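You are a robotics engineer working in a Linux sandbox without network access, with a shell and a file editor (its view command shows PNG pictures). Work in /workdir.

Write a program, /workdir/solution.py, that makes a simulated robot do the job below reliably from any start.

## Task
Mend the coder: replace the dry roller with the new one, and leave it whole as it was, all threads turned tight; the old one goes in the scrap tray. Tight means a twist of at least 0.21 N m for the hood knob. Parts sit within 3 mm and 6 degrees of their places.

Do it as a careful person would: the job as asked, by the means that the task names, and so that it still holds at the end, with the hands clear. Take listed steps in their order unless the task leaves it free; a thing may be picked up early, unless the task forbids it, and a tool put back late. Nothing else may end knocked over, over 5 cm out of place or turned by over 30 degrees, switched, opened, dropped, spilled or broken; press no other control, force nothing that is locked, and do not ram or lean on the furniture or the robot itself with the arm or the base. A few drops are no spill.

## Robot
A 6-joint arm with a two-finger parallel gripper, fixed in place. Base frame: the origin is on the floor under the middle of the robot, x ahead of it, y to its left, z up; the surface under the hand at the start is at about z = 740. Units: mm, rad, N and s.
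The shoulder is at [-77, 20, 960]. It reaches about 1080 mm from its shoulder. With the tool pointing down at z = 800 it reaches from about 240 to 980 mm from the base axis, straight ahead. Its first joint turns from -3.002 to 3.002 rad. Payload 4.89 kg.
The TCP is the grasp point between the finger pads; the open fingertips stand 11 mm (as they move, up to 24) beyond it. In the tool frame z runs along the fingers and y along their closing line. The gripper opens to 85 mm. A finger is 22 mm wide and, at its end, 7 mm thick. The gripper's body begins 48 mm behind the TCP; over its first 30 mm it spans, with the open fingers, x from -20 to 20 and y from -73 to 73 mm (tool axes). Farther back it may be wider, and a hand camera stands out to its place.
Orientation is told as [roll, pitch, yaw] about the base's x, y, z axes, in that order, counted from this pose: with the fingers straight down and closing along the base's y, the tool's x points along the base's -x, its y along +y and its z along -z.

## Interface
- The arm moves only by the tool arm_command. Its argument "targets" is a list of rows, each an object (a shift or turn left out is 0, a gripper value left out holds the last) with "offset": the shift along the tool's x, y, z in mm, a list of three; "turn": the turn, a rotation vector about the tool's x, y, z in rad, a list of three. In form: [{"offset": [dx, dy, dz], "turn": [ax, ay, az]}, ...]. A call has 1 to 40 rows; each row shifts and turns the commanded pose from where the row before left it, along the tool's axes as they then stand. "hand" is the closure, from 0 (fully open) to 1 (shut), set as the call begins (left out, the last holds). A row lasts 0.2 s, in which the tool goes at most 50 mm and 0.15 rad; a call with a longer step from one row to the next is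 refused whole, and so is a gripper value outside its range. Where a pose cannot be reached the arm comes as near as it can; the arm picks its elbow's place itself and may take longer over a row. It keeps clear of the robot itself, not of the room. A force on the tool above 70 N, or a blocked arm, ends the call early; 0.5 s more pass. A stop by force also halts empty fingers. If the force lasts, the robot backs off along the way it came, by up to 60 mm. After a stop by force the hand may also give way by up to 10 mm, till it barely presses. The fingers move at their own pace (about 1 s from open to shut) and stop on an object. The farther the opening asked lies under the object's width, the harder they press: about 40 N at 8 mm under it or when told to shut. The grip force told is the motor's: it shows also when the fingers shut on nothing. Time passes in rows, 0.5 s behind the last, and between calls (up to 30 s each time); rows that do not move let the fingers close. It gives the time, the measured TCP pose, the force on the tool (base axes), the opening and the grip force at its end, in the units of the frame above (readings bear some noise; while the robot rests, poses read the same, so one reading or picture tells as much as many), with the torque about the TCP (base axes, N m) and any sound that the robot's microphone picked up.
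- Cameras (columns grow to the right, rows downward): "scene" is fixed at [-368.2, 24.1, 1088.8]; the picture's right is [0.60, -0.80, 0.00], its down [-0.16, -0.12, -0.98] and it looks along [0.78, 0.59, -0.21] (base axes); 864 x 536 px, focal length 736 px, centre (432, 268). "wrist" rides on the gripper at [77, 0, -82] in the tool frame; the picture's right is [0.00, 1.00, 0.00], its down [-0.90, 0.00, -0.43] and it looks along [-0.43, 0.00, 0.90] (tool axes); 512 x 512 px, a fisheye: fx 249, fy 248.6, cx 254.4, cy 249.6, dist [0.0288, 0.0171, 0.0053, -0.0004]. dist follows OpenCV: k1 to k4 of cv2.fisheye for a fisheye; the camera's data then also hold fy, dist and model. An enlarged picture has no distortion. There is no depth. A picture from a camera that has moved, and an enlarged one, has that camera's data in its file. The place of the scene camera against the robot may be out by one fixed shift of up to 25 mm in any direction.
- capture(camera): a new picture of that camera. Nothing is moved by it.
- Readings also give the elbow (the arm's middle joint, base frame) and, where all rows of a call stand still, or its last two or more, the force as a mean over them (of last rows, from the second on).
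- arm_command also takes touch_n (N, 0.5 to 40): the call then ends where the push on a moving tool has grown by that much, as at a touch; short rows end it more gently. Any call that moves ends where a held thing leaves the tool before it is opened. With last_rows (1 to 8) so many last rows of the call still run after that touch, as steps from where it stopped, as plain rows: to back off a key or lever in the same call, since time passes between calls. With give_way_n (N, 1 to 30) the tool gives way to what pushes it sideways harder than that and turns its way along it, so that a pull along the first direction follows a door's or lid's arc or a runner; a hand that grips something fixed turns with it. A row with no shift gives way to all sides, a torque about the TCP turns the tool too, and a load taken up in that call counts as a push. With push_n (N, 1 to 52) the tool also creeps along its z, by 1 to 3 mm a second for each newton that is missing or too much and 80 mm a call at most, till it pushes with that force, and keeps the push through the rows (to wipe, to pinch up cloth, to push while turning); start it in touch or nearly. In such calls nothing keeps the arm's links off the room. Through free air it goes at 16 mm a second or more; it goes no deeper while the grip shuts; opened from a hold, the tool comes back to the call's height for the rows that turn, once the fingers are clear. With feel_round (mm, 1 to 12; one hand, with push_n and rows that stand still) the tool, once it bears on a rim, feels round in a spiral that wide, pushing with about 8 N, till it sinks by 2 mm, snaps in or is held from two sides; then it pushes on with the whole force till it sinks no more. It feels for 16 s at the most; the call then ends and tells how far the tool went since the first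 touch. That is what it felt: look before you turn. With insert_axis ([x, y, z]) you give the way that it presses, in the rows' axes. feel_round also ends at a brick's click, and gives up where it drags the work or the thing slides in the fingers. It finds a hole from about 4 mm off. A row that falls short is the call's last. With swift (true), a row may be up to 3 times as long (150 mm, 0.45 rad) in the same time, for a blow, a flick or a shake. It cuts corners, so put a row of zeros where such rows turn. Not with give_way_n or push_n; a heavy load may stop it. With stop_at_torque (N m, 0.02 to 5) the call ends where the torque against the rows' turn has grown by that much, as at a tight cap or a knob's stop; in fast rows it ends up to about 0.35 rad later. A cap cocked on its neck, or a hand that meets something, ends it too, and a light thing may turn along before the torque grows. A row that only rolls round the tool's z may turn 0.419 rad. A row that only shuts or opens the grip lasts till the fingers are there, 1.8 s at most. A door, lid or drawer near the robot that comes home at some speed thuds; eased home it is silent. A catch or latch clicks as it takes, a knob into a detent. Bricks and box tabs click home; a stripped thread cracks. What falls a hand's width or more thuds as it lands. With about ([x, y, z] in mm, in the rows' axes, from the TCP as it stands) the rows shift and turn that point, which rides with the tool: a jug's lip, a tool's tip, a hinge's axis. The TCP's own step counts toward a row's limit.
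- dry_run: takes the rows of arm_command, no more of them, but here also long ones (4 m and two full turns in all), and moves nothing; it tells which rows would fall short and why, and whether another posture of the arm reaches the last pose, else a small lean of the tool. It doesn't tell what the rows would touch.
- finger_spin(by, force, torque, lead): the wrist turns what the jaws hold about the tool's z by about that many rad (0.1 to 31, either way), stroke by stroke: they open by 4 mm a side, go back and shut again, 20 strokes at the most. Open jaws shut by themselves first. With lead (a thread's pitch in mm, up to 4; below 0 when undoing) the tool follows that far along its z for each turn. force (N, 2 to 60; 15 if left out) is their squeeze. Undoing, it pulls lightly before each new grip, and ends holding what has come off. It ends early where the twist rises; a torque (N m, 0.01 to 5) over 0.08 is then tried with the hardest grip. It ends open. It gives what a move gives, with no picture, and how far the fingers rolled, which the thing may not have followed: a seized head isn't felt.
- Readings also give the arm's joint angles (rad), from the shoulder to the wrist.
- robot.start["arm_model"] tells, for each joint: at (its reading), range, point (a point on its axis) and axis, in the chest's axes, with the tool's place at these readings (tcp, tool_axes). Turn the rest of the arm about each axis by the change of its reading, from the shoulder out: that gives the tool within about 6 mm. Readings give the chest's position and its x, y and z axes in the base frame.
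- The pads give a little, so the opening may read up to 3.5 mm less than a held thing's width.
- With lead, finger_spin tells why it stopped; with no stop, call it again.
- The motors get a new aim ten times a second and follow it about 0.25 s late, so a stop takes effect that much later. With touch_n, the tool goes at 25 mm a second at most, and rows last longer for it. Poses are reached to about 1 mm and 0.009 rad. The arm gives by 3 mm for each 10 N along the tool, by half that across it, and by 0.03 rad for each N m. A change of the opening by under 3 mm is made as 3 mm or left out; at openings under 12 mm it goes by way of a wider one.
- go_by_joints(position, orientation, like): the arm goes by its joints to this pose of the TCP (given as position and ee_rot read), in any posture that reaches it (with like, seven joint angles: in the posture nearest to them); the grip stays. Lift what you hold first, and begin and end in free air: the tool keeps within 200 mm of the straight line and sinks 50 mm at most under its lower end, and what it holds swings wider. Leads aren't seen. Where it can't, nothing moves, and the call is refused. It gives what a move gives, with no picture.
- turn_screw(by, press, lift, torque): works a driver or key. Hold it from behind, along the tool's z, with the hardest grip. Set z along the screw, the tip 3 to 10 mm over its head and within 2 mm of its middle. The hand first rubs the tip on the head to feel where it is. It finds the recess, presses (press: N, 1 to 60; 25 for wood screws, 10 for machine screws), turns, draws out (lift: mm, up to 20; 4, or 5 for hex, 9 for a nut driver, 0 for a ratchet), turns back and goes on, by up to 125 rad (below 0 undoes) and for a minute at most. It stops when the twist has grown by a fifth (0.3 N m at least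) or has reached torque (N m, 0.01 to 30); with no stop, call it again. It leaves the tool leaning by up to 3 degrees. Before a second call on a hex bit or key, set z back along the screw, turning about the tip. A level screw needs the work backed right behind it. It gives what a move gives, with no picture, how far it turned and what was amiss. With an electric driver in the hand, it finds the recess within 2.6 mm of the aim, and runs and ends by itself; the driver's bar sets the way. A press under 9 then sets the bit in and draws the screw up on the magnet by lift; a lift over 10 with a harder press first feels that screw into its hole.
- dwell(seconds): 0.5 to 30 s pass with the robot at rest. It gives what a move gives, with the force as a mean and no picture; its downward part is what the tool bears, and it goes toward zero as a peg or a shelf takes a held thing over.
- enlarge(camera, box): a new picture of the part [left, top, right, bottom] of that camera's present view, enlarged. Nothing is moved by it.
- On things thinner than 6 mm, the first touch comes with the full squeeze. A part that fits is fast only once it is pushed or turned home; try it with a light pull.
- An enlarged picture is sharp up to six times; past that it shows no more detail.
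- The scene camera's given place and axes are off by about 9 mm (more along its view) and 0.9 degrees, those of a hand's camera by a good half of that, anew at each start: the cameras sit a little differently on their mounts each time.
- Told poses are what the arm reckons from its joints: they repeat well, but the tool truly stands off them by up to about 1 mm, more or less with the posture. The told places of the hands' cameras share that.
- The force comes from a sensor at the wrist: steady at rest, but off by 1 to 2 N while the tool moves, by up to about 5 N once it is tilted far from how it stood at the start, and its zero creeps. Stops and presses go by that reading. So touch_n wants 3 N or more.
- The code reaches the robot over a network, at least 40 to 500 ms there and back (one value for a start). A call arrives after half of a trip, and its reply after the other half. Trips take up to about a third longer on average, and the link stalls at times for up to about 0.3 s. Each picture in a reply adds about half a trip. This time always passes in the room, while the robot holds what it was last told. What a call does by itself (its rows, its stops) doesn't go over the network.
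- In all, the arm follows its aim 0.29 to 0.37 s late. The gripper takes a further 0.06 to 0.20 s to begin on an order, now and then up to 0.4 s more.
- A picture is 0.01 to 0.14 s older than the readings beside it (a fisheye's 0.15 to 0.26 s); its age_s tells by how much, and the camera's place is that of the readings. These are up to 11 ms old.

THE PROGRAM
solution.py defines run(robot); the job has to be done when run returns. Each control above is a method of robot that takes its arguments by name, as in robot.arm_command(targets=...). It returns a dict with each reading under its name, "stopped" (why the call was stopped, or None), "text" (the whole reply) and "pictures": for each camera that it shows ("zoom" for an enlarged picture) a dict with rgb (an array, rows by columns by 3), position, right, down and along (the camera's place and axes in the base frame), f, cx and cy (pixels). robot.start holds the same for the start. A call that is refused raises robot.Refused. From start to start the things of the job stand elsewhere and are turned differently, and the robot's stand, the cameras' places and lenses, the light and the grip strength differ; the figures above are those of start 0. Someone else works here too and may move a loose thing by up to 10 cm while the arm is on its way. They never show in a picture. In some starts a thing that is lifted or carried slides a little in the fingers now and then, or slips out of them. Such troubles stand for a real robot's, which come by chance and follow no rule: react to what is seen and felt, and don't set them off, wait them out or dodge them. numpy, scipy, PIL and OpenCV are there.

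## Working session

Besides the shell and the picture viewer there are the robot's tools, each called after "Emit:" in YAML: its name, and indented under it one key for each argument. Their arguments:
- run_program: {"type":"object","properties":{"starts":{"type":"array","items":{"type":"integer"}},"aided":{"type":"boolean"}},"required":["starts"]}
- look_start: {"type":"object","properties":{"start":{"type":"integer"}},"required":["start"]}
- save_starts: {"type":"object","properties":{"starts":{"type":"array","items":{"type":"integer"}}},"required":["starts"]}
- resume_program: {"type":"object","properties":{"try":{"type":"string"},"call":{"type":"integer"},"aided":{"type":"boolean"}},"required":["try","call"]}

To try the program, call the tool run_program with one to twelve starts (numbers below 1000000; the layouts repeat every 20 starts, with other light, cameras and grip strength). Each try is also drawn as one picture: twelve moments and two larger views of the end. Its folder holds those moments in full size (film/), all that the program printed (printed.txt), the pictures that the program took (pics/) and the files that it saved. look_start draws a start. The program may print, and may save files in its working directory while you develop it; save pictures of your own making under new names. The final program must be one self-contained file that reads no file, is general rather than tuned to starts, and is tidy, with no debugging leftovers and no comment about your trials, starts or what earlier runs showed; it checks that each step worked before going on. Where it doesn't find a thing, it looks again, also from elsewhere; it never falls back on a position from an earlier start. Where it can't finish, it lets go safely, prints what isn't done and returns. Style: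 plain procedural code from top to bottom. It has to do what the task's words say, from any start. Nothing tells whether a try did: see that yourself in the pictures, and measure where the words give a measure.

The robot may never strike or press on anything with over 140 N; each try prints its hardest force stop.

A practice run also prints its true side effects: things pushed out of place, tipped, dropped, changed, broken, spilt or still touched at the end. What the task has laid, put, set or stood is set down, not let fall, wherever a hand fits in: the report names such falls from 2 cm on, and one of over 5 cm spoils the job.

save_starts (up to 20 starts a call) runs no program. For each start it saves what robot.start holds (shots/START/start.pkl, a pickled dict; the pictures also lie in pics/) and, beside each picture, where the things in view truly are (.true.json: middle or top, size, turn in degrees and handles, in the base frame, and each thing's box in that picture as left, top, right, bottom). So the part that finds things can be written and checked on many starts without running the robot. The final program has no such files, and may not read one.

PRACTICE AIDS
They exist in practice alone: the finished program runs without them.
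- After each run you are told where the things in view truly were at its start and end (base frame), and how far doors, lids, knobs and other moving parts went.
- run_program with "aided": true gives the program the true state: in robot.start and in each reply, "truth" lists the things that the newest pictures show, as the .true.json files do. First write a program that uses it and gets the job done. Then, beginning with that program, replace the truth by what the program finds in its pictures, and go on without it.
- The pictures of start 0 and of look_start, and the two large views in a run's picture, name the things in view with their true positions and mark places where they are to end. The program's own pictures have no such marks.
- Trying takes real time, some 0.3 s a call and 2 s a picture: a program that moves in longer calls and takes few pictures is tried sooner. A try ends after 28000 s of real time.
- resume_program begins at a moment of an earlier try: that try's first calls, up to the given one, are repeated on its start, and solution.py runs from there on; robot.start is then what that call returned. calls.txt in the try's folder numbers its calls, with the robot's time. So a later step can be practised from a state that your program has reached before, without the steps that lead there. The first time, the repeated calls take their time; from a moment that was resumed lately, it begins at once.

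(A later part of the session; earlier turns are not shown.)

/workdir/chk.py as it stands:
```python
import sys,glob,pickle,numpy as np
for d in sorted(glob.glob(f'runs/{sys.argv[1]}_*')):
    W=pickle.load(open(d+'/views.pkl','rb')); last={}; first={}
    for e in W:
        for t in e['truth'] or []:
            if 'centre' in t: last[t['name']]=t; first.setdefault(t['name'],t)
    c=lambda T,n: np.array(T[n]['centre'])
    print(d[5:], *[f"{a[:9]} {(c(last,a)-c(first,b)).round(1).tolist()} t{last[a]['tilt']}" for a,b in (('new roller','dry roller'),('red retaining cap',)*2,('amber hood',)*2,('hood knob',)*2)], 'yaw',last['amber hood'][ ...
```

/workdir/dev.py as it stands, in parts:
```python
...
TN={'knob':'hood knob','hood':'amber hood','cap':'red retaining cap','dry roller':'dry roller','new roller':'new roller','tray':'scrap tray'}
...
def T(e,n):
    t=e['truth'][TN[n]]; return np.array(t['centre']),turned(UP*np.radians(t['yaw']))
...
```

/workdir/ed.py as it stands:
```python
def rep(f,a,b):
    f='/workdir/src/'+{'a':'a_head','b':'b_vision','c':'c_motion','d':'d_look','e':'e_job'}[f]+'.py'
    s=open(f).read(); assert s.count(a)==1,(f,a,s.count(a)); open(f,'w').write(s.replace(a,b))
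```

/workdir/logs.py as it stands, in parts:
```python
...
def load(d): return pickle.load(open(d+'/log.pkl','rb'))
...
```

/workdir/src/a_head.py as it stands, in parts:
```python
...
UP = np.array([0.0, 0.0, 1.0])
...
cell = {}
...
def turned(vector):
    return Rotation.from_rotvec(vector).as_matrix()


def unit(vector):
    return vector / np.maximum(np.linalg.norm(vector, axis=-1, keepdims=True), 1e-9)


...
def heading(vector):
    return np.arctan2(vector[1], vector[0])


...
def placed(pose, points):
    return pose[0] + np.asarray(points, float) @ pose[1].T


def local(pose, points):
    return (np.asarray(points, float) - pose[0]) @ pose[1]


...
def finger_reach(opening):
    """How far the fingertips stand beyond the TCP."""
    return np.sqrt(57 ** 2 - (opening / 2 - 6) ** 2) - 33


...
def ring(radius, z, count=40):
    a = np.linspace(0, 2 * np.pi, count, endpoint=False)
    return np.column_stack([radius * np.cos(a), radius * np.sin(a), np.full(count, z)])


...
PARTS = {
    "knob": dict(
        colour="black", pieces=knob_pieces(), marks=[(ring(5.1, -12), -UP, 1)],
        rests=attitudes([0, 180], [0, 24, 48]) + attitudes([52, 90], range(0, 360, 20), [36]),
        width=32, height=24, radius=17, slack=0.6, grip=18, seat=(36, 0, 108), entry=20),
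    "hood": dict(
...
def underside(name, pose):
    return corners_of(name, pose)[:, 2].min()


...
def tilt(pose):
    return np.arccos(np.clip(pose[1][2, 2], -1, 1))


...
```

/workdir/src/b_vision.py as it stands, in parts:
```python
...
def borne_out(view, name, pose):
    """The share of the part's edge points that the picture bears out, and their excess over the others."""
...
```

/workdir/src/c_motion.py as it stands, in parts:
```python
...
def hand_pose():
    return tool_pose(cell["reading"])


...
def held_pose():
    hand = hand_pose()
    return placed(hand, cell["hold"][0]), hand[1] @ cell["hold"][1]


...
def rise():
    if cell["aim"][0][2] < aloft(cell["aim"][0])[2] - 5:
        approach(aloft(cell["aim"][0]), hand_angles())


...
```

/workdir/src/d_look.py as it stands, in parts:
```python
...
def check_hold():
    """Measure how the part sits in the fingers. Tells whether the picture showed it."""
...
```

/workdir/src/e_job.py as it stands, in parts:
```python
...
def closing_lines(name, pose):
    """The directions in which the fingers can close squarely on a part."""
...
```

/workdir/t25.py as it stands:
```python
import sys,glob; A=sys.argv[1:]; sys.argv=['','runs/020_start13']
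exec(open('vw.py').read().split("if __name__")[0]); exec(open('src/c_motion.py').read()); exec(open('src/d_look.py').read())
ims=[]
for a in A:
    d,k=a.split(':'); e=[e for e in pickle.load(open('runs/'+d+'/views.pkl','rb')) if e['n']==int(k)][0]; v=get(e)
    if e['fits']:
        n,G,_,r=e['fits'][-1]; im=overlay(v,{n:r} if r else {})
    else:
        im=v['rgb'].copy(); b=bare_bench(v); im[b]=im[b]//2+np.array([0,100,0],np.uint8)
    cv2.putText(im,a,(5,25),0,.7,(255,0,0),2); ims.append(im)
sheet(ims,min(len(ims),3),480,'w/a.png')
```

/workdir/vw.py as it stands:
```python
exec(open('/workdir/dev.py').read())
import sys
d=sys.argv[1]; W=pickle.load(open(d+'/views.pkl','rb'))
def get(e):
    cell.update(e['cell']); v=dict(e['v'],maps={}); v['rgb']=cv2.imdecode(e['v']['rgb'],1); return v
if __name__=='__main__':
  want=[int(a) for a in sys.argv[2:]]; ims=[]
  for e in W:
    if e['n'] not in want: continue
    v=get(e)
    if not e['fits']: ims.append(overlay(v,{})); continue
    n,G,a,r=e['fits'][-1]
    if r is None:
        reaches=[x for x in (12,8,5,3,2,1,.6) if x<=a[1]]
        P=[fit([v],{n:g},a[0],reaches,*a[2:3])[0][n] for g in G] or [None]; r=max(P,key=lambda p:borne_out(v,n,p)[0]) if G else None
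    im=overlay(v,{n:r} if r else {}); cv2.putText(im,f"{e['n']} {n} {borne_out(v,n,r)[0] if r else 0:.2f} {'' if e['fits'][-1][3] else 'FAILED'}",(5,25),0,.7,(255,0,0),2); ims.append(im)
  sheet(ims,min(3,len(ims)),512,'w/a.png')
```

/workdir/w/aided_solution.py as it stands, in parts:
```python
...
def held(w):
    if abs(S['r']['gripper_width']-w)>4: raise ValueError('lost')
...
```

Emit:
run_program:
  starts: [98,99,94,95,72,73,74,75,76,77,47,49]
  aided: true

```text
start 98: the program ran to its end; ended at 1124 s after 435 calls; force stops 0; side effects: none; picture: runs/033_start98/film.png
truly, at the start (base frame, mm): new roller middle [453.0, -479.0, 756.0], turned 54.0 degrees; amber hood middle [620.0, -334.0, 806.0], turned -90.0 degrees; hood knob middle [620.0, -370.0, 848.0], turned -90.0 degrees; scrap tray top [546.0, -103.0, 744.0], turned -117.0 degrees; scrap tray middle [546.0, -103.0, 755.0], turned -117.0 degrees
truly, at the end (base frame, mm): amber hood middle [620.0, -334.0, 806.0], turned -90.0 degrees; hood knob middle [620.0, -370.0, 848.0], turned -64.0 degrees; dry roller middle [545.0, -103.0, 760.0], turned 153.0 degrees; scrap tray top [546.0, -103.0, 744.0], turned -117.0 degrees; leaflet middle [887.0, -304.0, 873.0], turned -87.0 degrees; scrap tray middle [546.0, -103.0, 755.0], turned -117.0 degrees
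Trying again: the hood slipped out of the fingers.
Trying again: the hood slipped out of the fingers.
Trying again: the dry roller slipped out of the fingers.
Trying again: the new roller slipped out of the fingers.
Trying again: the cap needs a new grip.
The coder is mended.

start 99: the program ran to its end; ended at 1172 s after 527 calls; force stops 0; side effects: none; picture: runs/033_start99/film.png
truly, at the start (base frame, mm): new roller middle [248.0, -639.0, 756.0], turned -86.0 degrees; amber hood middle [379.0, -639.0, 806.0], turned -135.0 degrees; hood knob middle [354.0, -665.0, 848.0], turned -135.0 degrees; scrap tray top [632.0, -502.0, 744.0], turned -170.0 degrees
truly, at the end (base frame, mm): amber hood middle [379.0, -640.0, 806.0], turned -135.0 degrees; hood knob middle [354.0, -665.0, 848.0], turned 90.0 degrees; dry roller middle [633.0, -506.0, 762.0], turned 100.0 degrees; scrap tray top [632.0, -502.0, 744.0], turned -170.0 degrees; leaflet middle [510.0, -849.0, 873.0], turned -144.0 degrees; scrap tray middle [632.0, -502.0, 755.0], turned -170.0 degrees
Trying again: the dry roller slipped out of the fingers.
Trying again: the hood slipped out of the fingers.
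Trying again: the picture does not show how the hood sits in the fingers.
Trying again: the knob slipped out of the fingers.
Trying again: the knob needs a new grip.
Trying again: the knob needs a new grip.
Trying again: the knob does not lie as it did.
The coder is mended.

start 94: the program ran to its end; ended at 992 s after 350 calls; force stops 0; side effects: none; picture: runs/033_start94/film.png
truly, at the start (base frame, mm): new roller middle [682.0, -596.0, 756.0], turned -3.0 degrees; amber hood middle [670.0, -434.0, 806.0], turned -90.0 degrees; hood knob middle [670.0, -470.0, 848.0], turned -90.0 degrees; scrap tray top [513.0, -249.0, 744.0], turned -85.0 degrees; scrap tray middle [513.0, -249.0, 755.0], turned -85.0 degrees
truly, at the end (base frame, mm): amber hood middle [670.0, -434.0, 806.0], turned -90.0 degrees; hood knob middle [670.0, -470.0, 848.0], turned -145.0 degrees; dry roller middle [511.0, -248.0, 760.0], turned 5.0 degrees; scrap tray top [513.0, -249.0, 744.0], turned -85.0 degrees; leaflet middle [894.0, -543.0, 873.0], turned -80.0 degrees; scrap tray middle [513.0, -249.0, 755.0], turned -85.0 degrees
Trying again: the hood slipped out of the fingers.
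Trying again: there is no room on the bench for the hood.
Trying again: the knob does not lie as it did.
The coder is mended.

start 95: the program ran to its end; ended at 1771 s after 1202 calls; force stops 0; side effects: coder knob on the floor; picture: runs/033_start95/film.png
truly, at the start (base frame, mm): new roller middle [437.0, -527.0, 756.0], turned 79.0 degrees; amber hood middle [620.0, -334.0, 806.0], turned -90.0 degrees; hood knob middle [620.0, -370.0, 848.0], turned -90.0 degrees; dry roller middle [620.0, -328.0, 798.0], turned -90.0 degrees; scrap tray top [597.0, -42.0, 744.0], turned -96.0 degrees; leaflet middle [837.0, -395.0, 873.0], turned -102.0 degrees; scrap tray middle [597.0, -42.0, 755.0], turned -96.0 degrees
truly, at the end (base frame, mm): new roller middle [620.0, -328.0, 798.0], turned 170.0 degrees; amber hood middle [620.0, -334.0, 806.0], turned -90.0 degrees; dry roller middle [596.0, -42.0, 760.0], turned -7.0 degrees; scrap tray top [597.0, -42.0, 744.0], turned -96.0 degrees; scrap tray middle [597.0, -42.0, 755.0], turned -96.0 degrees; type set carton middle [955.0, 15.0, 760.0], turned -86.0 degrees; coder log book middle [880.0, 190.0, 748.0], turned -96.0 degrees
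Trying again: the cap slipped out of the fingers.
Trying again: the new roller does not lie as it did.
Trying again: the hood slipped out of the fingers.
Trying again: the hood needs a new grip.
Trying again: the hood needs a new grip.
Trying again: the knob slipped out of the fingers.
Trying again: the knob is nowhere to be seen.
Trying again: the knob is nowhere to be seen.
Trying again: the knob is nowhere to be seen.
Trying again: the knob is nowhere to be seen.
Trying again: the knob is nowhere to be seen.
Trying again: the knob is nowhere to be seen.
Trying again: the knob is nowhere to be seen.
Trying again: the knob is nowhere to be seen.
Trying again: the knob does not lie as it did.
Trying again: the knob is nowhere to be seen.
Trying again: the knob is nowhere to be seen.
Trying again: the knob is nowhere to be seen.
Trying again: the knob is nowhere to be seen.
Not done: screw the knob tight.

start 72: the program ran to its end; ended at 960 s after 492 calls; force stops 0; side effects: none; picture: runs/033_start72/film.png
truly, at the start (base frame, mm): new roller middle [258.0, 737.0, 756.0], turned -81.0 degrees; amber hood middle [434.0, 670.0, 806.0], turned 0.0 degrees; hood knob middle [470.0, 670.0, 848.0], turned 0.0 degrees; scrap tray top [139.0, 712.0, 744.0], turned 7.0 degrees
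truly, at the end (base frame, mm): new roller middle [428.0, 670.0, 798.0], turned 84.0 degrees; amber hood middle [515.0, 315.0, 770.0], turned 134.0 degrees; red retaining cap middle [428.0, 670.0, 822.0], turned -156.0 degrees; hood knob middle [425.0, 530.0, 752.0], turned 63.0 degrees; dry roller middle [139.0, 708.0, 762.0], turned 97.0 degrees
Trying again: the hood slipped out of the fingers.
Trying again: the cap slipped out of the fingers.
Trying again: the dry roller slipped out of the fingers.
Trying again: the hood needs a new grip.
Trying again: something is in the way of the hood.
Trying again: something is in the way of the hood.
Trying again: something is in the way of the hood.
Trying again: something is in the way of the hood.
Trying again: something is in the way of the hood.
Trying again: something is in the way of the hood.
Trying again: something is in the way of the hood.
Trying again: something is in the way of the hood.
Trying again: something is in the way of the hood.
Trying again: something is in the way of the hood.
Trying again: something is in the way of the hood.
Trying again: something is in the way of the hood.
Trying again: something is in the way of the hood.
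Trying again: something is in the way of the hood.
Trying again: the hood slipped out of the fingers.
Not done: put the hood on; screw the knob tight.

start 73: the program ran to its end; ended at 953 s after 434 calls; force stops 0; side effects: none; picture: runs/033_start73/film.png
truly, at the start (base frame, mm): new roller middle [786.0, 89.0, 756.0], turned -51.0 degrees; amber hood middle [675.0, 273.0, 806.0], turned -45.0 degrees; hood knob middle [700.0, 248.0, 848.0], turned -45.0 degrees; scrap tray top [462.0, 382.0, 744.0], turned -42.0 degrees; scrap tray middle [462.0, 382.0, 755.0], turned -42.0 degrees
truly, at the end (base frame, mm): amber hood middle [675.0, 273.0, 806.0], turned -45.0 degrees; hood knob middle [700.0, 248.0, 848.0], turned -7.0 degrees; dry roller middle [463.0, 381.0, 760.0], turned 48.0 degrees; scrap tray top [462.0, 382.0, 744.0], turned -42.0 degrees; leaflet middle [897.0, 464.0, 873.0], turned -45.0 degrees; scrap tray middle [462.0, 382.0, 755.0], turned -42.0 degrees
Trying again: the cap slipped out of the fingers.
Trying again: the new roller slipped out of the fingers.
Trying again: the hood slipped out of the fingers.
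Trying again: the hood needs a new grip.
Trying again: the knob needs a new grip.
The coder is mended.

start 74: the program ran to its end; ended at 1281 s after 594 calls; force stops 0; side effects: none; picture: runs/033_start74/film.png
truly, at the start (base frame, mm): new roller middle [682.0, -596.0, 756.0], turned -3.0 degrees; amber hood middle [670.0, -434.0, 806.0], turned -90.0 degrees; hood knob middle [670.0, -470.0, 848.0], turned -90.0 degrees
truly, at the end (base frame, mm): amber hood middle [670.0, -434.0, 806.0], turned -90.0 degrees; hood knob middle [670.0, -470.0, 848.0], turned -44.0 degrees; dry roller middle [510.0, -247.0, 760.0], turned -175.0 degrees; scrap tray top [513.0, -247.0, 744.0], turned -85.0 degrees; leaflet middle [894.0, -543.0, 873.0], turned -80.0 degrees; scrap tray middle [513.0, -247.0, 755.0], turned -85.0 degrees
Trying again: the knob slipped out of the fingers.
Trying again: the hood slipped out of the fingers.
Trying again: the dry roller slipped out of the fingers.
Trying again: the cap slipped out of the fingers.
Trying again: the hood slipped out of the fingers.
Trying again: the hood needs a new grip.
Trying again: the hood needs a new grip.
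Trying again: the knob needs a new grip.
Trying again: the knob needs a new grip.
Trying again: the knob slipped out of the fingers.
Trying again: the knob needs a new grip.
Trying again: the knob does not lie as it did.
The coder is mended.

start 75: the program ran to its end; ended at 962 s after 439 calls; force stops 0; side effects: none; picture: runs/033_start75/film.png
truly, at the start (base frame, mm): new roller middle [437.0, -527.0, 756.0], turned 79.0 degrees; amber hood middle [620.0, -334.0, 806.0], turned -90.0 degrees; hood knob middle [620.0, -370.0, 848.0], turned -90.0 degrees; scrap tray top [597.0, -42.0, 744.0], turned -96.0 degrees
truly, at the end (base frame, mm): amber hood middle [620.0, -334.0, 806.0], turned -90.0 degrees; hood knob middle [620.0, -370.0, 848.0], turned 136.0 degrees; dry roller middle [596.0, -42.0, 760.0], turned 172.0 degrees; scrap tray top [597.0, -42.0, 744.0], turned -96.0 degrees; leaflet middle [837.0, -395.0, 873.0], turned -102.0 degrees; scrap tray middle [597.0, -42.0, 755.0], turned -96.0 degrees
Trying again: the knob slipped out of the fingers.
Trying again: the hood slipped out of the fingers.
Trying again: the dry roller slipped out of the fingers.
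Trying again: the knob does not lie as it did.
Trying again: the knob needs a new grip.
Trying again: the knob needs a new grip.
Trying again: the knob needs a new grip.
The coder is mended.

start 76: the program ran to its end; ended at 854 s after 354 calls; force stops 0; side effects: none; picture: runs/033_start76/film.png
truly, at the start (base frame, mm): new roller middle [374.0, -456.0, 756.0], turned -72.0 degrees; amber hood middle [620.0, -484.0, 806.0], turned -90.0 degrees; hood knob middle [620.0, -520.0, 848.0], turned -90.0 degrees; scrap tray top [643.0, -192.0, 744.0], turned -80.0 degrees; scrap tray middle [643.0, -192.0, 755.0], turned -80.0 degrees
truly, at the end (base frame, mm): amber hood middle [620.0, -484.0, 806.0], turned -90.0 degrees; hood knob middle [620.0, -520.0, 848.0], turned -66.0 degrees; dry roller middle [647.0, -195.0, 760.0], turned 62.0 degrees; scrap tray top [643.0, -192.0, 744.0], turned -80.0 degrees; leaflet middle [871.0, -453.0, 873.0], turned -89.0 degrees; scrap tray middle [643.0, -192.0, 755.0], turned -80.0 degrees
Trying again: the cap slipped out of the fingers.
Trying again: the dry roller slipped out of the fingers.
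Trying again: the hood slipped out of the fingers.
The coder is mended.

start 77: the program ran to its end; ended at 865 s after 538 calls; force stops 0; side effects: none; picture: runs/033_start77/film.png
truly, at the start (base frame, mm): new roller middle [602.0, 819.0, 756.0], turned 71.0 degrees; amber hood middle [334.0, 770.0, 806.0], turned 0.0 degrees; hood knob middle [370.0, 770.0, 848.0], turned 0.0 degrees
truly, at the end (base frame, mm): amber hood middle [335.0, 770.0, 806.0], turned 0.0 degrees; hood knob middle [370.0, 770.0, 848.0], turned 78.0 degrees; dry roller middle [103.0, 810.0, 760.0], turned 82.0 degrees; scrap tray top [102.0, 815.0, 744.0], turned -8.0 degrees; leaflet middle [410.0, 1021.0, 873.0], turned -2.0 degrees; scrap tray middle [102.0, 815.0, 755.0], turned -8.0 degrees
Trying again: the new roller slipped out of the fingers.
Trying again: the new roller needs a new grip.
The coder is mended.

start 47: the program ran to its end; ended at 555 s after 219 calls; force stops 0; side effects: none; picture: runs/033_start47/film.png
truly, at the start (base frame, mm): new roller middle [740.0, 121.0, 756.0], turned 134.0 degrees; amber hood middle [781.0, 238.0, 806.0], turned -45.0 degrees; hood knob middle [806.0, 212.0, 848.0], turned -45.0 degrees; scrap tray top [559.0, 389.0, 744.0], turned -80.0 degrees; scrap tray middle [559.0, 389.0, 755.0], turned -80.0 degrees
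truly, at the end (base frame, mm): new roller middle [740.0, 120.0, 756.0], turned 133.0 degrees; amber hood middle [781.0, 238.0, 806.0], turned -45.0 degrees; hood knob middle [754.0, 166.0, 754.0], turned 11.0 degrees; scrap tray top [559.0, 389.0, 744.0], turned -80.0 degrees; leaflet middle [935.0, 380.0, 873.0], turned -51.0 degrees; scrap tray middle [559.0, 389.0, 755.0], turned -80.0 degrees
Trying again: the knob slipped out of the fingers.
Trying again: the hand touched something on its way to the knob.
Trying again: the hand touched something on its way to the knob.
Trying again: the hand touched something on its way to the knob.
Trying again: the hand touched something on its way to the knob.
Trying again: the hand touched something on its way to the knob.
Trying again: the hand touched something on its way to the knob.
Trying again: the hand touched something on its way to the knob.
Trying again: the hand touched something on its way to the knob.
Trying again: the hand touched something on its way to the knob.
Trying again: the hand touched something on its way to the knob.
Trying again: the hand touched something on its way to the knob.
Trying again: the hand touched something on its way to the knob.
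Trying again: the hand touched something on its way to the knob.
Not done: unscrew the knob; lift the hood off; pull the cap off; put the dry roller into the scrap tray; put the new roller on; press the cap on; put the hood on; screw the knob tight.

start 49: the program ran to its end; ended at 911 s after 385 calls; force stops 0; side effects: none; picture: runs/033_start49/film.png
truly, at the start (base frame, mm): new roller middle [688.0, -481.0, 756.0], turned 0.0 degrees; amber hood middle [720.0, -284.0, 806.0], turned -90.0 degrees; hood knob middle [720.0, -320.0, 848.0], turned -90.0 degrees; scrap tray top [681.0, -17.0, 744.0], turned -66.0 degrees
truly, at the end (base frame, mm): amber hood middle [720.0, -285.0, 806.0], turned -90.0 degrees; hood knob middle [720.0, -320.0, 848.0], turned -26.0 degrees; dry roller middle [679.0, -19.0, 760.0], turned 24.0 degrees; scrap tray top [681.0, -17.0, 744.0], turned -66.0 degrees; leaflet middle [946.0, -254.0, 873.0], turned -74.0 degrees; scrap tray middle [681.0, -17.0, 755.0], turned -66.0 degrees
Trying again: the hood slipped out of the fingers.
Trying again: the cap slipped out of the fingers.
Trying again: the hood needs a new grip.
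Trying again: the hood needs a new grip.
The coder is mended.
```

```bash
cd /workdir; python chk.py 033; echo; grep "coder \[" runs/033_start47/log.txt; awk '/DROPPED knob/{f=1} f' runs/033_start47/log.txt | sed "s/truth.*hood knob/ TRUE/; s/), (.*//" | grep  "choose_grip\|TOUCH\|^take knob\|DROPPED\|dry_run" | cut -c1-170 | head -50; echo; awk '/hood needs a new/{f=1} f' runs/033_start72/log.txt | sed "s/truth.*amber hoo/ TRUE/; s/), (.*//" | head -40 | cut -c1-200
```

```text
   coder [781.  238.  739.6][-44.8   0.    0. ] [ 2.75 -1.57 -9.26 -0.01 -0.01 -0.  ]
!! DROPPED knob [699.3, 186.9, 924.3]
take knob [754.5 167.1 754.5][-18.9  55.    3.7]
   choose_grip -> [-3.47,-0.55,0.00]
      60 arm_command {'touch_n': 4} t 284.6 [798.0, 152.5, 856.8] [0.004, -0.55, 2.81] F [-0.1, 0.5, 0.5] T [-0.12, -0.03, 0.0] w 57.2 j7 -2.878 ['stopped in row 8: TOUCH
take knob [755.2 165.5 754.5][-18.7  55.    3.7]
   choose_grip -> [-3.47,-0.55,0.00]
      71 arm_command {'touch_n': 4} t 306.5 [798.9, 150.7, 855.7] [-0.009, -0.548, 2.817] F [0.3, 0.1, 0.8] T [-0.14, -0.06, -0.01] w 47.2 j7 -2.889 ['stopped in row 9: T
take knob [754.2 166.9 754.5][-20.9  55.    3.7]
   choose_grip -> [-3.51,-0.55,0.00]
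      82 arm_command {'touch_n': 4} t 321.3 [797.7, 150.7, 855.0] [-0.002, -0.546, 2.782] F [0.1, 0.3, 1.2] T [-0.12, -0.04, -0.01] w 57.2 j7 -2.861 ['stopped in row 9: T
take knob [754.8 165.5 754.5][-19.1  55.    3.7]
   choose_grip -> [-0.33,-0.55,-0.00]
      97 arm_command {'touch_n': 4} t 348.7 [730.9, 174.4, 798.0] [-0.002, -0.55, -0.333] F [-1.7, -1.0, 1.7] T [0.14, -0.07, 0.14] w 57.2 j7 0.417 ['stopped in row 2: TO
take knob [755.4 166.9 753.5][-17.3  55.3  -1.2]
   choose_grip -> [-0.30,-0.55,-0.00]
      112 arm_command {'touch_n': 4} t 372.6 [731.1, 174.8, 796.1] [-0.002, -0.55, -0.304] F [-1.9, -1.0, 1.7] T [0.14, -0.04, 0.16] w 47.2 j7 0.386 ['stopped in row 2: T
take knob [754.6 167.4 753.5][-16.8  55.3  -1.2]
   choose_grip -> [-0.29,-0.55,-0.00]
      127 arm_command {'touch_n': 4} t 398.8 [728.1, 174.6, 796.2] [0.005, -0.552, -0.295] F [-0.7, -1.1, 0.2] T [0.16, -0.08, 0.15] w 57.2 j7 0.374 ['stopped in row 2: T
take knob [755.5 165.8 753.5][-17.6  55.3  -1.2]
   choose_grip -> [-3.45,-0.55,0.00]
      138 arm_command {'touch_n': 4} t 417.3 [799.1, 151.4, 855.8] [0.004, -0.55, 2.833] F [0.6, 0.0, 1.3] T [-0.12, -0.03, -0.01] w 57.2 j7 -2.896 ['stopped in row 9: TO
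take knob [753.6 166.7 753.5][-17.4  55.3  -1.2]
   choose_grip -> [-0.30,-0.55,-0.00]
      153 arm_command {'touch_n': 4} t 442.6 [730.4, 174.0, 794.6] [0.0, -0.548, -0.305] F [-2.0, -0.7, 1.5] T [0.11, -0.05, 0.15] w 47.2 j7 0.386 ['stopped in row 2: TOU
take knob [754.9 164.8 753.6][-17.6  55.3  -1.2]
   choose_grip -> [-3.45,-0.55,0.00]
      164 arm_command {'touch_n': 4} t 463.0 [798.8, 150.1, 855.2] [-0.007, -0.55, 2.834] F [0.2, 0.6, 0.6] T [-0.14, 0.0, 0.02] w 57.2 j7 -2.901 ['stopped in row 9: TOUC
take knob [755.5 166.7 753.6][-17.3  55.3  -1.2]
   choose_grip -> [-3.44,-0.55,0.00]
      175 arm_command {'touch_n': 4} t 482.4 [799.2, 152.9, 856.4] [-0.003, -0.552, 2.838] F [0.1, 0.5, 0.9] T [-0.18, -0.05, 0.01] w 57.2 j7 -2.901 ['stopped in row 8: T
take knob [754.5 167.1 753.6][-16.9  55.3  -1.2]
   choose_grip -> [-0.30,-0.55,-0.00]
      190 arm_command {'touch_n': 4} t 507.5 [730.8, 173.7, 794.5] [-0.002, -0.546, -0.297] F [-2.3, -0.8, 1.3] T [0.12, -0.12, 0.15] w 47.2 j7 0.377 ['stopped in row 2: 
take knob [755.5 166.  753.6][-17.5  55.3  -1.2]
   choose_grip -> [-3.45,-0.55,0.00]
      201 arm_command {'touch_n': 4} t 526.1 [798.8, 152.2, 856.2] [-0.003, -0.551, 2.841] F [0.8, -0.1, 1.0] T [-0.13, -0.02, -0.01] w 57.2 j7 -2.904 ['stopped in row 9:
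take knob [753.6 166.7 753.6][-17.5  55.3  -1.2]
   choose_grip -> [-0.31,-0.55,-0.00]
      216 arm_command {'touch_n': 4} t 550.9 [727.9, 174.1, 796.0] [0.002, -0.55, -0.304] F [-1.5, -1.1, 1.1] T [0.18, -0.03, 0.16] w 57.2 j7 0.384 ['stopped in row 2: TO

!! seating_pose the hood needs a new grip
!! seat the hood needs a new grip
!! put_on the hood needs a new grip
      302 arm_command {} t 641.1 [265.0, 478.5, 940.8] [-0.003, 0.0, 0.003] F [0.17, 0.41, -1.32] T [-0.09, 0.02, 0.0] w 56.0 j7 0.904 
park
      303 capture   TRUE', [262.0, 478.0, 898.0], 0.0, 15
   fit 303 hood 1 from [276.6 478.3 923. ][ 179.5   15.  -179.3] -> None  0.1s
   fit 303 hood 13 from [276.6 478.3 923. ][ 179.5   15.  -179.3] -> [277.  478.4 923.4][ 179.3   16.  -179.4] 0.72 0.8s
   hold True [-12.   -0.   17.4] lean 16.0
lower_onto [265.1  489.3  741.02] 0 0.00
      305 arm_command {} t 644.2 [258.4, 489.2, 941.2] [0.005, 0.279, -0.004] F [-0.04, 0.17, -0.4] T [-0.02, 0.07, 0.0] w 56.0 j7 0.813 
      306 capture   TRUE', [243.0, 490.0, 900.0], 0.0, 31
   fit 306 hood 1 from [265.1 489.2 921.2][-0.3 -0.   0.3] -> None  0.1s
   fit 306 hood 13 from [265.1 489.2 921.2][-0.3 -0.   0.3] -> [264.9 489.3 921.4][-0.5  0.1  0.2] 0.62 0.9s
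   hold True [-11.7   0.   17.2] lean 15.9
      307 arm_command {'touch_n': 4} t 650.9 [258.5, 489.6, 835.1] [0.005, 0.279, 0.006] F [0.5, 0.4, 1.0] T [-0.09, 0.03, 0.02] w 56.0 j7 0.806 ['stopped in row 12: TOUCH']
      308 capture   TRUE', [243.0, 490.0, 795.0], 0.0, 31
   fit 308 hood 1 from [265.  489.7 815.3][0.3 0.1 0.3] -> None  0.2s
   fit 308 hood 13 from [265.  489.7 815.3][0.3 0.1 0.3] -> [264.7 489.6 816.2][-13.    1.   13.1] 0.72 0.8s
   hold True [-11.2  -0.2  16.4] lean 15.0
!! lower_onto something is in the way of the hood
!! park something is in the way of the hood
      310 arm_command {} t 654.5 [258.7, 489.0, 940.2] [0.006, 0.281, 0.005] F [-0.34, 0.09, -0.32] T [-0.04, -0.01, 0.01] w 56.0 j7 0.805 
park
      312 arm_command {} t 656.3 [259.0, 489.0, 940.1] [0.004, 0.0, 0.003] F [0.86, 0.89, -0.84] T [-0.15, 0.07, 0.01] w 56.0 j7 0.923 
      314 arm_command {} t 659.6 [434.5, 610.2, 1051.2] [0.0, -0.004, 0.663] F [-0.04, 0.49, -0.51] T [-0.07, -0.04, 0.0] w 56.0 j7 0.169 
      315 capture   TRUE', [432.0, 609.0, 1008.0], 38.0, 15
      316 capture   TRUE', [432.0, 609.0, 1008.0], 38.0, 15
   fit 316 hood 1 from [ 443.5  617.  1034.8][-142.    15.2  180. ] -> None  0.1s
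   fit 316 hood 13 from [ 443.5  617.  1034.8][-142.    15.2  180. ] -> [ 443.7  617.1 1033.7][-142.2   15.1  180. ] 0.63 1.0s
   hold True [-11.5  -0.2  17.6] lean 14.9
lower_onto [522.1  402.3  741.02] 0 0.66
      318 arm_command {} t 664.7 [517.0, 398.0, 941.1] [-0.005, 0.26, 0.663] F [0.45, 0.38, -0.53] T [-0.1, 0.06, 0.01] w 56.0 j7 -0.147 
      319 capture   TRUE', [506.0, 389.0, 900.0], 38.0, 30
   fit 319 hood 1 from [522.4 401.8 921.2][38.1 -0.  -0.3] -> None  0.1s
   fit 319 hood 13 from [522.4 401.8 921.2][38.1 -0.  -0.3] -> [522.3 401.5 921.8][37.8  0.1 -0.3] 0.67 1.1s
   hold True [-11.1  -0.4  17.1] lean 14.8
      320 arm_command {'touch_n': 4} t 671.4 [517.2, 398.0, 834.8] [-0.005, 0.26, 0.661] F [0.5, 0.6, 1.3] T [-0.08, 0.02, 0.01] w 56.0 j7 -0.145 ['stopped in row 12: TOUCH']
      321 capture   TRUE', [506.0, 389.0, 794.0], 38.0, 30
   fit 321 hood 1 from [522.5 401.5 815.5][37.9  0.1 -0.3] -> [522.5 401.5 815.4][37.6  0.  -0.4] 0.71 0.1sTraceback (most recent call last):
  File "/workdir/chk.py", line 8, in <module>
    print(d[5:], *[f"{a[:9]} {(c(last,a)-c(first,b)).round(1).tolist()} t{last[a]['tilt']}" for a,b in (('new roller','dry roller'),('red retaining cap',)*2,('amber hood',)*2,('hood knob',)*2)], 'yaw',last['amber hood']['yaw']-first['amber hood']['yaw'])
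                                         ~^^^^^^^^^
  File "/workdir/chk.py", line 7, in <lambda>
    c=lambda T,n: np.array(T[n]['centre'])
                           ~^^^
KeyError: 'dry roller'
```

```bash
cd /workdir; awk '/DROPPED hood/{f=1} f' runs/033_start72/log.txt | awk '/put_on hood/{f=1} f' | sed "s/truth.*amber hoo/ TRUE/; s/), (.*//" | head -42 | cut -c1-180 | grep -v "dry_run"; python t25.py 033_start72:303 033_start72:308 033_start47:96 033_start47:56
```

```text
put_on hood
locate hood
      285 arm_command {'hand': 0.0} t 616.7 [265.4, 480.2, 927.1] [-0.005, 0.005, 1.567] F [0.31, 0.93, -0.32] T [-0.15, 0.11, 0.02] w 85.3 j7 -0.658 
      286 enlarge [172, 124, 347, 299]  TRUE', [264.0, 480.0, 770.0], 0.0, 0
   fit 286 hood 1 from [265.  480.3 771. ][-0.2 -0.   0. ] -> [264.7 479.7 771.1][-0.2  0.  -0. ] 1.00 0.2s
take hood [264.7 479.7 771.1][-0.2  0.  -0. ]
      287 capture   TRUE', [264.0, 480.0, 770.0], 0.0, 0
   choose_grip -> [-0.00,0,-0.00]
      289 arm_command {'hand': 0.06} t 621.0 [264.8, 479.5, 926.8] [-0.004, 0.0, -0.005] F [0.34, 0.82, 0.07] T [-0.09, 0.09, 0.01] w 80.0 j7 0.915 
      290 arm_command {'touch_n': 4} t 625.2 [265.1, 479.7, 853.1] [-0.004, 0.0, -0.005] F [0.04, 0.65, 0.32] T [-0.14, 0.0, 0.03] w 80.0 j7 0.913 
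      291 enlarge [139, 118, 381, 360]  TRUE', [264.0, 480.0, 770.0], 0.0, 0
   fit 291 hood 1 from [264.7 479.7 771.1][-0.2  0.  -0. ] -> [264.6 479.5 771.1][-0.1 -0.  -0. ] 0.94 0.1s
      292 arm_command {'touch_n': 4} t 628.1 [263.6, 479.5, 818.2] [-0.004, 0.0, -0.005] F [0.22, 0.67, 0.26] T [-0.1, -0.01, 0.01] w 80.0 j7 0.916 
      293 capture   TRUE', [264.0, 480.0, 770.0], 0.0, 0
   fit 293 hood 1 from [264.6 479.5 771.1][-0.1 -0.  -0. ] -> [264.6 479.3 771. ][-0.1 -0.  -0. ] 0.93 0.2s
      294 arm_command {'touch_n': 4} t 630.9 [264.7, 479.4, 782.4] [-0.004, 0.0, -0.005] F [0.03, 0.97, 0.54] T [-0.17, -0.02, 0.03] w 80.0 j7 0.915 
      295 capture   TRUE', [264.0, 480.0, 770.0], 0.0, 0
   fit 295 hood 1 from [264.6 479.3 771. ][-0.1 -0.  -0. ] -> [264.3 479.2 771.1][-0.2 -0.  -0. ] 1.00 0.1s
      296 arm_command {'hand': 0.44} t 633.7 [264.6, 479.4, 782.7] [-0.003, 0.0, 0.003] F [0.19, 1.01, 0.71] T [-0.16, 0.06, 0.02] w 56.0 j7 0.906 
      297 arm_command {'touch_n': 38} t 635.9 [264.3, 479.3, 802.9] [-0.003, 0.0, 0.003] F [0.28, 0.82, -1.29] T [-0.12, 0.03, -0.01] w 56.0 j7 0.906 
      299 arm_command {} t 638.5 [265.1, 478.6, 931.2] [-0.003, 0.0, 0.003] F [-0.31, 0.58, -0.98] T [-0.17, -0.02, 0.0] w 56.0 j7 0.904 
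seat hood
      300 capture   TRUE', [262.0, 478.0, 888.0], 0.0, 15
   fit 300 hood 1 from [264.8 478.4 919.6][ 0.2 -0.  -0.2] -> None  0.1s
   fit 300 hood 13 from [264.8 478.4 919.6][ 0.2 -0.  -0.2] -> [276.7 478.4 913.4][ 179.3   15.  -179.4] 0.72 0.6s
   hold True [-11.6  -0.2  17.8] lean 15.0
!! seating_pose the hood needs a new grip
!! seat the hood needs a new grip
!! put_on the hood needs a new grip
      302 arm_command {} t 641.1 [265.0, 478.5, 940.8] [-0.003, 0.0, 0.003] F [0.17, 0.41, -1.32] T [-0.09, 0.02, 0.0] w 56.0 j7 0.904 
park
      303 capture   TRUE', [262.0, 478.0, 898.0], 0.0, 15
   fit 303 hood 1 from [276.6 478.3 923. ][ 179.5   15.  -179.3] -> None  0.1s
   fit 303 hood 13 from [276.6 478.3 923. ][ 179.5   15.  -179.3] -> [277.  478.4 923.4][ 179.3   16.  -179.4] 0.72 0.8s
   hold True [-12.   -0.   17.4] lean 16.0
lower_onto [265.1  489.3  741.02] 0 0.00
      305 arm_command {} t 644.2 [258.4, 489.2, 941.2] [0.005, 0.279, -0.004] F [-0.04, 0.17, -0.4] T [-0.02, 0.07, 0.0] w 56.0 j7 0.813 
      306 capture   TRUE', [243.0, 490.0, 900.0], 0.0, 31
   fit 306 hood 1 from [265.1 489.2 921.2][-0.3 -0.   0.3] -> None  0.1s
   fit 306 hood 13 from [265.1 489.2 921.2][-0.3 -0.   0.3] -> [264.9 489.3 921.4][-0.5  0.1  0.2] 0.62 0.9s
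   hold True [-11.7   0.   17.2] lean 15.9
      307 arm_command {'touch_n': 4} t 650.9 [258.5, 489.6, 835.1] [0.005, 0.279, 0.006] F [0.5, 0.4, 1.0] T [-0.09, 0.03, 0.02] w 56.0 j7 0.806 ['stopped in row 12: TOUCH']
```

View /workdir/w/a.png

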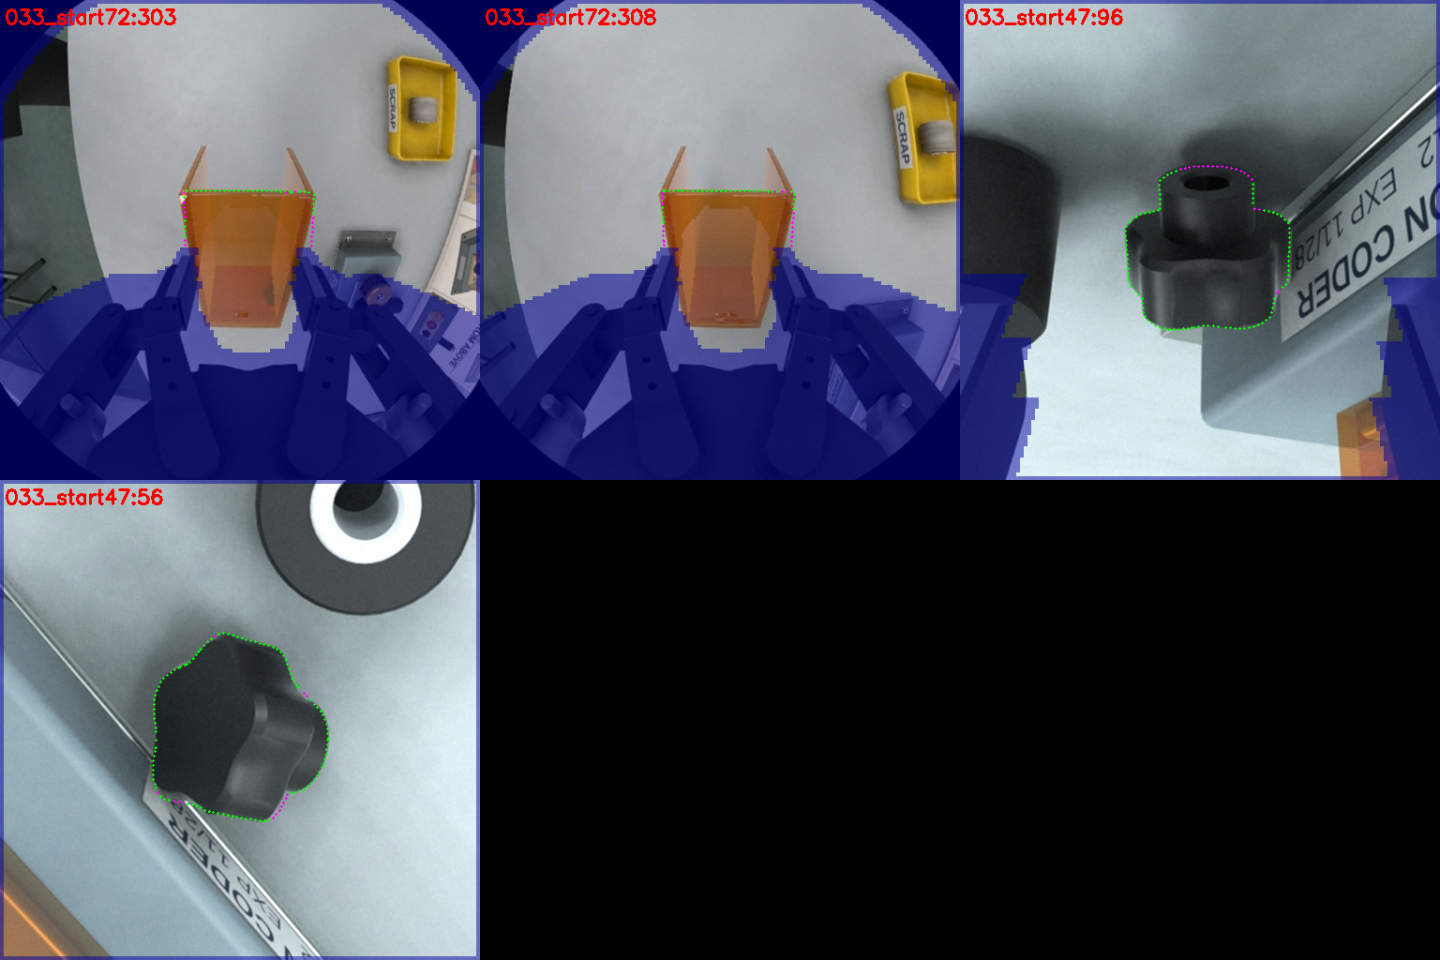

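```bash
cd /workdir; python - <<'E'
from ed import rep
rep('d','''(3, 1, 4, 0.002, 0.02, spin), 5, tool, 0.7)''','''(3, 1, 4, 0.002, 0.02, spin), 5, tool, 0.85)''')
rep('d','''        slides = itertools.product(range(-10, 11, 5), range(-15, 16, 5), (0, -0.2, 0.2, -0.4, 0.4))
''','''        outward = np.arange(-10, finger_reach(cell["span"]) + PARTS[name]["height"] / 2 + 5, 4) - cell["hold"][0][2]
        slides = itertools.product(range(-10, 11, 5), outward, np.linspace(-0.45, 0.45, 7))
''')
rep('e','''def closing_lines(name, pose):
    """The directions in which the fingers can close squarely on a part."""
    if name == "hood":
        lines = [line for line in pose[1].T[1:] if abs(line[2]) < 0.75]
    elif np.sin(tilt(pose)) > 0.15:
        lines = [unit(np.cross(UP, pose[1][:, 2]))] + ([pose[1][:, 2]] if np.sin(tilt(pose)) > 0.95 else [])
    else:
        lines = list(ring(1, 0, 48)[:24] @ cell["coder"][1].T)
    return lines + [-line for line in lines]
''','''def closing_lines(name, pose):
    """The directions in which the fingers can close on a part."""
    if name == "hood":
        return [sign * line for line in pose[1].T[1:] for sign in (1, -1) if abs(line[2]) < 0.75]
    first = heading(pose[1][:, 2]) if np.sin(tilt(pose)) > 0.15 else cell["facing"]
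    return list(ring(1, 0, 48) @ turned(UP * first).T)
''')
rep('e','''        cost += sum(5 for other''','''        cost += 12 * (0.1 < abs(held[1, 2]) < 0.95 and np.sin(tilt(pose)) > 0.15)
        cost += sum(5 for other''')
rep('e','''    """The hand's angles to take a part: in reach, clear of other things, and fit to set it upright."""''',
'''    """The hand's angles to take a part: in reach, clear of other things, square to it and fit to set it upright."""''')
rep('e','''    if min(hand_pose()[0][2] - rest[2], underside(name, (middle, axes)) - cell["bench"] - height) > 12:
        raise RuntimeError(f"something is in the way of the {name}")
''','''    early = min(hand_pose()[0][2] - rest[2], underside(name, (middle, axes)) - cell["bench"] - height)
    if early > 12 and cell["early touches"] < 3:
        cell["early touches"] += 1
        raise RuntimeError(f"something is in the way of the {name}")
''')
rep('e','''    """Set the held part down on something at that height over the bench."""''',
'''    """Set the held part down at that height over the bench. A touch that comes too early is believed the fourth time."""''')
rep('e','''    cell["in vain"] = []
    rise()''','''    cell["in vain"], cell["early touches"] = [], 0
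    rise()''')
rep('e','''                 "room": None, "in vain": [], "set down": set(), "pivot": placed(chest, start["arm_model"]["point"][0]),
                 "first view"''','''                 "room": None, "in vain": [], "early touches": 0, "set down": set(),
                 "pivot": placed(chest, start["arm_model"]["point"][0]),
                 "first view"''')
E
awk 'length>120{print FILENAME":"FNR": "$0}' src/*.py; cat > t42.py <<'E'
import sys,glob,time; A=sys.argv[1:]; sys.argv=['','runs/020_start13']
exec(open('vw.py').read().split("if __name__")[0]); exec(open('src/c_motion.py').read()); exec(open('src/d_look.py').read())
from collections import Counter
from multiprocessing import Pool
def one(d):
    out=[]
    for e in pickle.load(open(d+'/views.pkl','rb')):
        n=e['cell']['held']
        if not n or not e['truth'] or not e['fits'] or e['fits'][0][0]!=n: continue
        t=[t for t in e['truth'] if t['name']==TN[n] and 'centre' in t]
        if not t: continue
        v=get(e); c=np.array(t[0]['centre']); r=e['fits'][-1][3]
        if len(e['fits'])==1 and borne_out(v,n,r)[0]>.85 and np.linalg.norm(r[0]-c)<4: continue
        globals()['hand_pose']=lambda: v['tool']; globals()['close_view']=lambda *a: v; cell['span']=v['opening']
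        t0=time.time(); ok=check_hold(); p=held_pose()
        f=lambda p: 'none' if p is None else 'ok' if np.linalg.norm(p[0]-c)<4.5 and (abs(np.degrees(tilt(p))-t[0]['tilt'])<8 or 'roller' in n) else 'BAD'
        out.append((d[5:],e['n'],n,f(r),f(p if ok else None),round(time.time()-t0,1),local(v['tool'],c).round().tolist()))
    return out
R=sum(Pool(2).map(one,sorted(glob.glob('runs/022_*')+glob.glob('runs/03[0-3]_*')),1),[])
C=Counter(r[2:5] for r in R)
for k in sorted(C): print(k,C[k])
print(max(r[5] for r in R))
for r in R:
    if r[4]!='ok': print(r)
E
time python t42.py | cut -c1-120 | head -90
```

```text
src/e_job.py:140:     """Set the held part down at that height over the bench. A touch that comes too early is believed the fourth time."""
('cap', 'BAD', 'BAD') 22
('cap', 'BAD', 'ok') 8
('cap', 'none', 'none') 4
('cap', 'ok', 'BAD') 6
('cap', 'ok', 'ok') 3
('dry roller', 'BAD', 'BAD') 5
('dry roller', 'BAD', 'ok') 1
('dry roller', 'ok', 'BAD') 8
('dry roller', 'ok', 'ok') 20
('hood', 'BAD', 'BAD') 40
('hood', 'BAD', 'none') 2
('hood', 'BAD', 'ok') 3
('hood', 'none', 'BAD') 1
('hood', 'none', 'none') 5
('hood', 'ok', 'BAD') 2
('hood', 'ok', 'none') 1
('hood', 'ok', 'ok') 76
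('knob', 'ok', 'BAD') 8
('knob', 'ok', 'ok') 39
('new roller', 'ok', 'ok') 5
5.3
('022_start20', 284, 'hood', 'BAD', 'none', 1.1, [19.0, -4.0, 56.0])
('022_start20', 292, 'hood', 'none', 'none', 1.1, [18.0, -3.0, 56.0])
('022_start20', 294, 'hood', 'none', 'none', 1.1, [19.0, -3.0, 56.0])
('022_start22', 217, 'cap', 'ok', 'BAD', 1.0, [-1.0, 0.0, 20.0])
('022_start22', 251, 'hood', 'ok', 'BAD', 1.0, [0.0, 0.0, 24.0])
('030_start82', 189, 'dry roller', 'BAD', 'BAD', 0.7, [-1.0, 0.0, 20.0])
('030_start82', 299, 'cap', 'ok', 'BAD', 0.8, [1.0, -0.0, 19.0])
('030_start84', 333, 'knob', 'ok', 'BAD', 4.7, [1.0, 1.0, 19.0])
('030_start84', 432, 'knob', 'ok', 'BAD', 4.8, [1.0, -1.0, 18.0])
('030_start86', 287, 'hood', 'ok', 'BAD', 1.1, [1.0, -0.0, 13.0])
('030_start87', 158, 'dry roller', 'ok', 'BAD', 0.6, [-1.0, 0.0, 19.0])
('030_start88', 47, 'knob', 'ok', 'BAD', 5.1, [0.0, -1.0, 19.0])
('030_start89', 189, 'dry roller', 'BAD', 'BAD', 0.6, [-0.0, -0.0, 18.0])
('030_start91', 198, 'dry roller', 'BAD', 'BAD', 0.6, [1.0, -1.0, 19.0])
('030_start92', 200, 'dry roller', 'BAD', 'BAD', 0.6, [-1.0, 1.0, 20.0])
('031_start94', 170, 'dry roller', 'BAD', 'BAD', 0.6, [1.0, 0.0, 18.0])
('031_start94', 273, 'cap', 'BAD', 'BAD', 0.0, [2.0, -0.0, 24.0])
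('031_start94', 289, 'cap', 'BAD', 'BAD', 0.5, [3.0, 0.0, 24.0])
('031_start94', 291, 'cap', 'BAD', 'BAD', 0.5, [2.0, 1.0, 24.0])
('031_start94', 293, 'cap', 'BAD', 'BAD', 0.5, [2.0, 0.0, 24.0])
('031_start94', 316, 'cap', 'BAD', 'BAD', 0.5, [2.0, -0.0, 23.0])
('031_start94', 321, 'cap', 'BAD', 'BAD', 0.5, [2.0, 0.0, 23.0])
('031_start94', 323, 'cap', 'BAD', 'BAD', 0.5, [1.0, -0.0, 23.0])
('031_start94', 346, 'cap', 'BAD', 'BAD', 0.6, [2.0, 1.0, 25.0])
('031_start94', 349, 'cap', 'BAD', 'BAD', 0.6, [2.0, 0.0, 25.0])
('031_start94', 351, 'cap', 'BAD', 'BAD', 0.6, [2.0, 1.0, 25.0])
('031_start94', 353, 'cap', 'BAD', 'BAD', 0.5, [2.0, 1.0, 25.0])
('031_start94', 381, 'cap', 'BAD', 'BAD', 0.0, [1.0, -0.0, 24.0])
('031_start94', 406, 'cap', 'BAD', 'BAD', 0.6, [2.0, 0.0, 24.0])
('031_start94', 435, 'cap', 'BAD', 'BAD', 0.6, [0.0, 1.0, 24.0])
('031_start94', 436, 'cap', 'BAD', 'BAD', 0.6, [0.0, 1.0, 24.0])
('031_start94', 439, 'cap', 'BAD', 'BAD', 0.0, [0.0, 0.0, 24.0])
('031_start94', 441, 'cap', 'BAD', 'BAD', 0.5, [0.0, 1.0, 24.0])
('031_start94', 443, 'cap', 'BAD', 'BAD', 0.0, [1.0, 1.0, 24.0])
('031_start94', 466, 'cap', 'BAD', 'BAD', 0.0, [-1.0, 1.0, 24.0])
('031_start94', 481, 'cap', 'BAD', 'BAD', 0.6, [0.0, -0.0, 24.0])
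('031_start94', 486, 'cap', 'BAD', 'BAD', 0.6, [-0.0, 0.0, 24.0])
('031_start94', 488, 'cap', 'BAD', 'BAD', 0.0, [-0.0, 0.0, 24.0])
('031_start94', 552, 'cap', 'ok', 'BAD', 0.8, [-0.0, 0.0, 20.0])
('031_start95', 255, 'cap', 'none', 'none', 0.9, [-33.0, -3.0, 130.0])
('031_start95', 258, 'cap', 'none', 'none', 0.8, [-143.0, 74.0, 96.0])
('031_start95', 260, 'cap', 'none', 'none', 0.9, [-103.0, 74.0, -28.0])
('031_start95', 262, 'cap', 'none', 'none', 0.8, [-95.0, 74.0, -55.0])
('032_start96', 164, 'dry roller', 'ok', 'BAD', 0.6, [0.0, 1.0, 17.0])
('032_start96', 325, 'cap', 'ok', 'BAD', 0.8, [0.0, -0.0, 20.0])
('032_start97', 377, 'cap', 'ok', 'BAD', 0.6, [0.0, 0.0, 19.0])
('033_start49', 151, 'dry roller', 'ok', 'BAD', 0.7, [1.0, -0.0, 17.0])
('033_start72', 303, 'hood', 'BAD', 'BAD', 1.2, [3.0, -0.0, 43.0])
('033_start72', 306, 'hood', 'BAD', 'BAD', 1.1, [3.0, 1.0, 44.0])
('033_start72', 308, 'hood', 'BAD', 'BAD', 1.1, [4.0, 0.0, 43.0])
('033_start72', 316, 'hood', 'BAD', 'none', 1.2, [3.0, 1.0, 43.0])
('033_start72', 319, 'hood', 'BAD', 'BAD', 1.1, [3.0, -0.0, 43.0])
('033_start72', 321, 'hood', 'BAD', 'BAD', 1.1, [3.0, -0.0, 43.0])
('033_start72', 329, 'hood', 'BAD', 'BAD', 1.1, [3.0, -0.0, 44.0])
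('033_start72', 332, 'hood', 'BAD', 'BAD', 1.1, [2.0, -0.0, 43.0])
('033_start72', 334, 'hood', 'BAD', 'BAD', 1.1, [3.0, 0.0, 43.0])
('033_start72', 342, 'hood', 'BAD', 'BAD', 1.1, [3.0, 1.0, 43.0])
('033_start72', 345, 'hood', 'BAD', 'BAD', 1.1, [3.0, 0.0, 43.0])
('033_start72', 347, 'hood', 'BAD', 'BAD', 1.0, [3.0, -0.0, 43.0])
('033_start72', 355, 'hood', 'BAD', 'BAD', 1.1, [3.0, 0.0, 43.0])
('033_start72', 358, 'hood', 'BAD', 'BAD', 1.0, [3.0, 1.0, 43.0])
('033_start72', 360, 'hood', 'BAD', 'BAD', 1.1, [3.0, 0.0, 43.0])
('033_start72', 368, 'hood', 'BAD', 'BAD', 1.1, [3.0, 0.0, 44.0])
('033_start72', 371, 'hood', 'BAD', 'BAD', 1.1, [3.0, 0.0, 43.0])
('033_start72', 373, 'hood', 'BAD', 'BAD', 1.0, [2.0, -0.0, 44.0])
('033_start72', 381, 'hood', 'BAD', 'BAD', 1.1, [5.0, 0.0, 48.0])
('033_start72', 384, 'hood', 'BAD', 'BAD', 1.0, [4.0, -1.0, 48.0])
('033_start72', 386, 'hood', 'BAD', 'BAD', 1.0, [4.0, 0.0, 47.0])
('033_start72', 394, 'hood', 'BAD', 'BAD', 1.1, [4.0, 0.0, 48.0])
real	3m23.614s
user	6m16.247s
sys	0m1.476s
```

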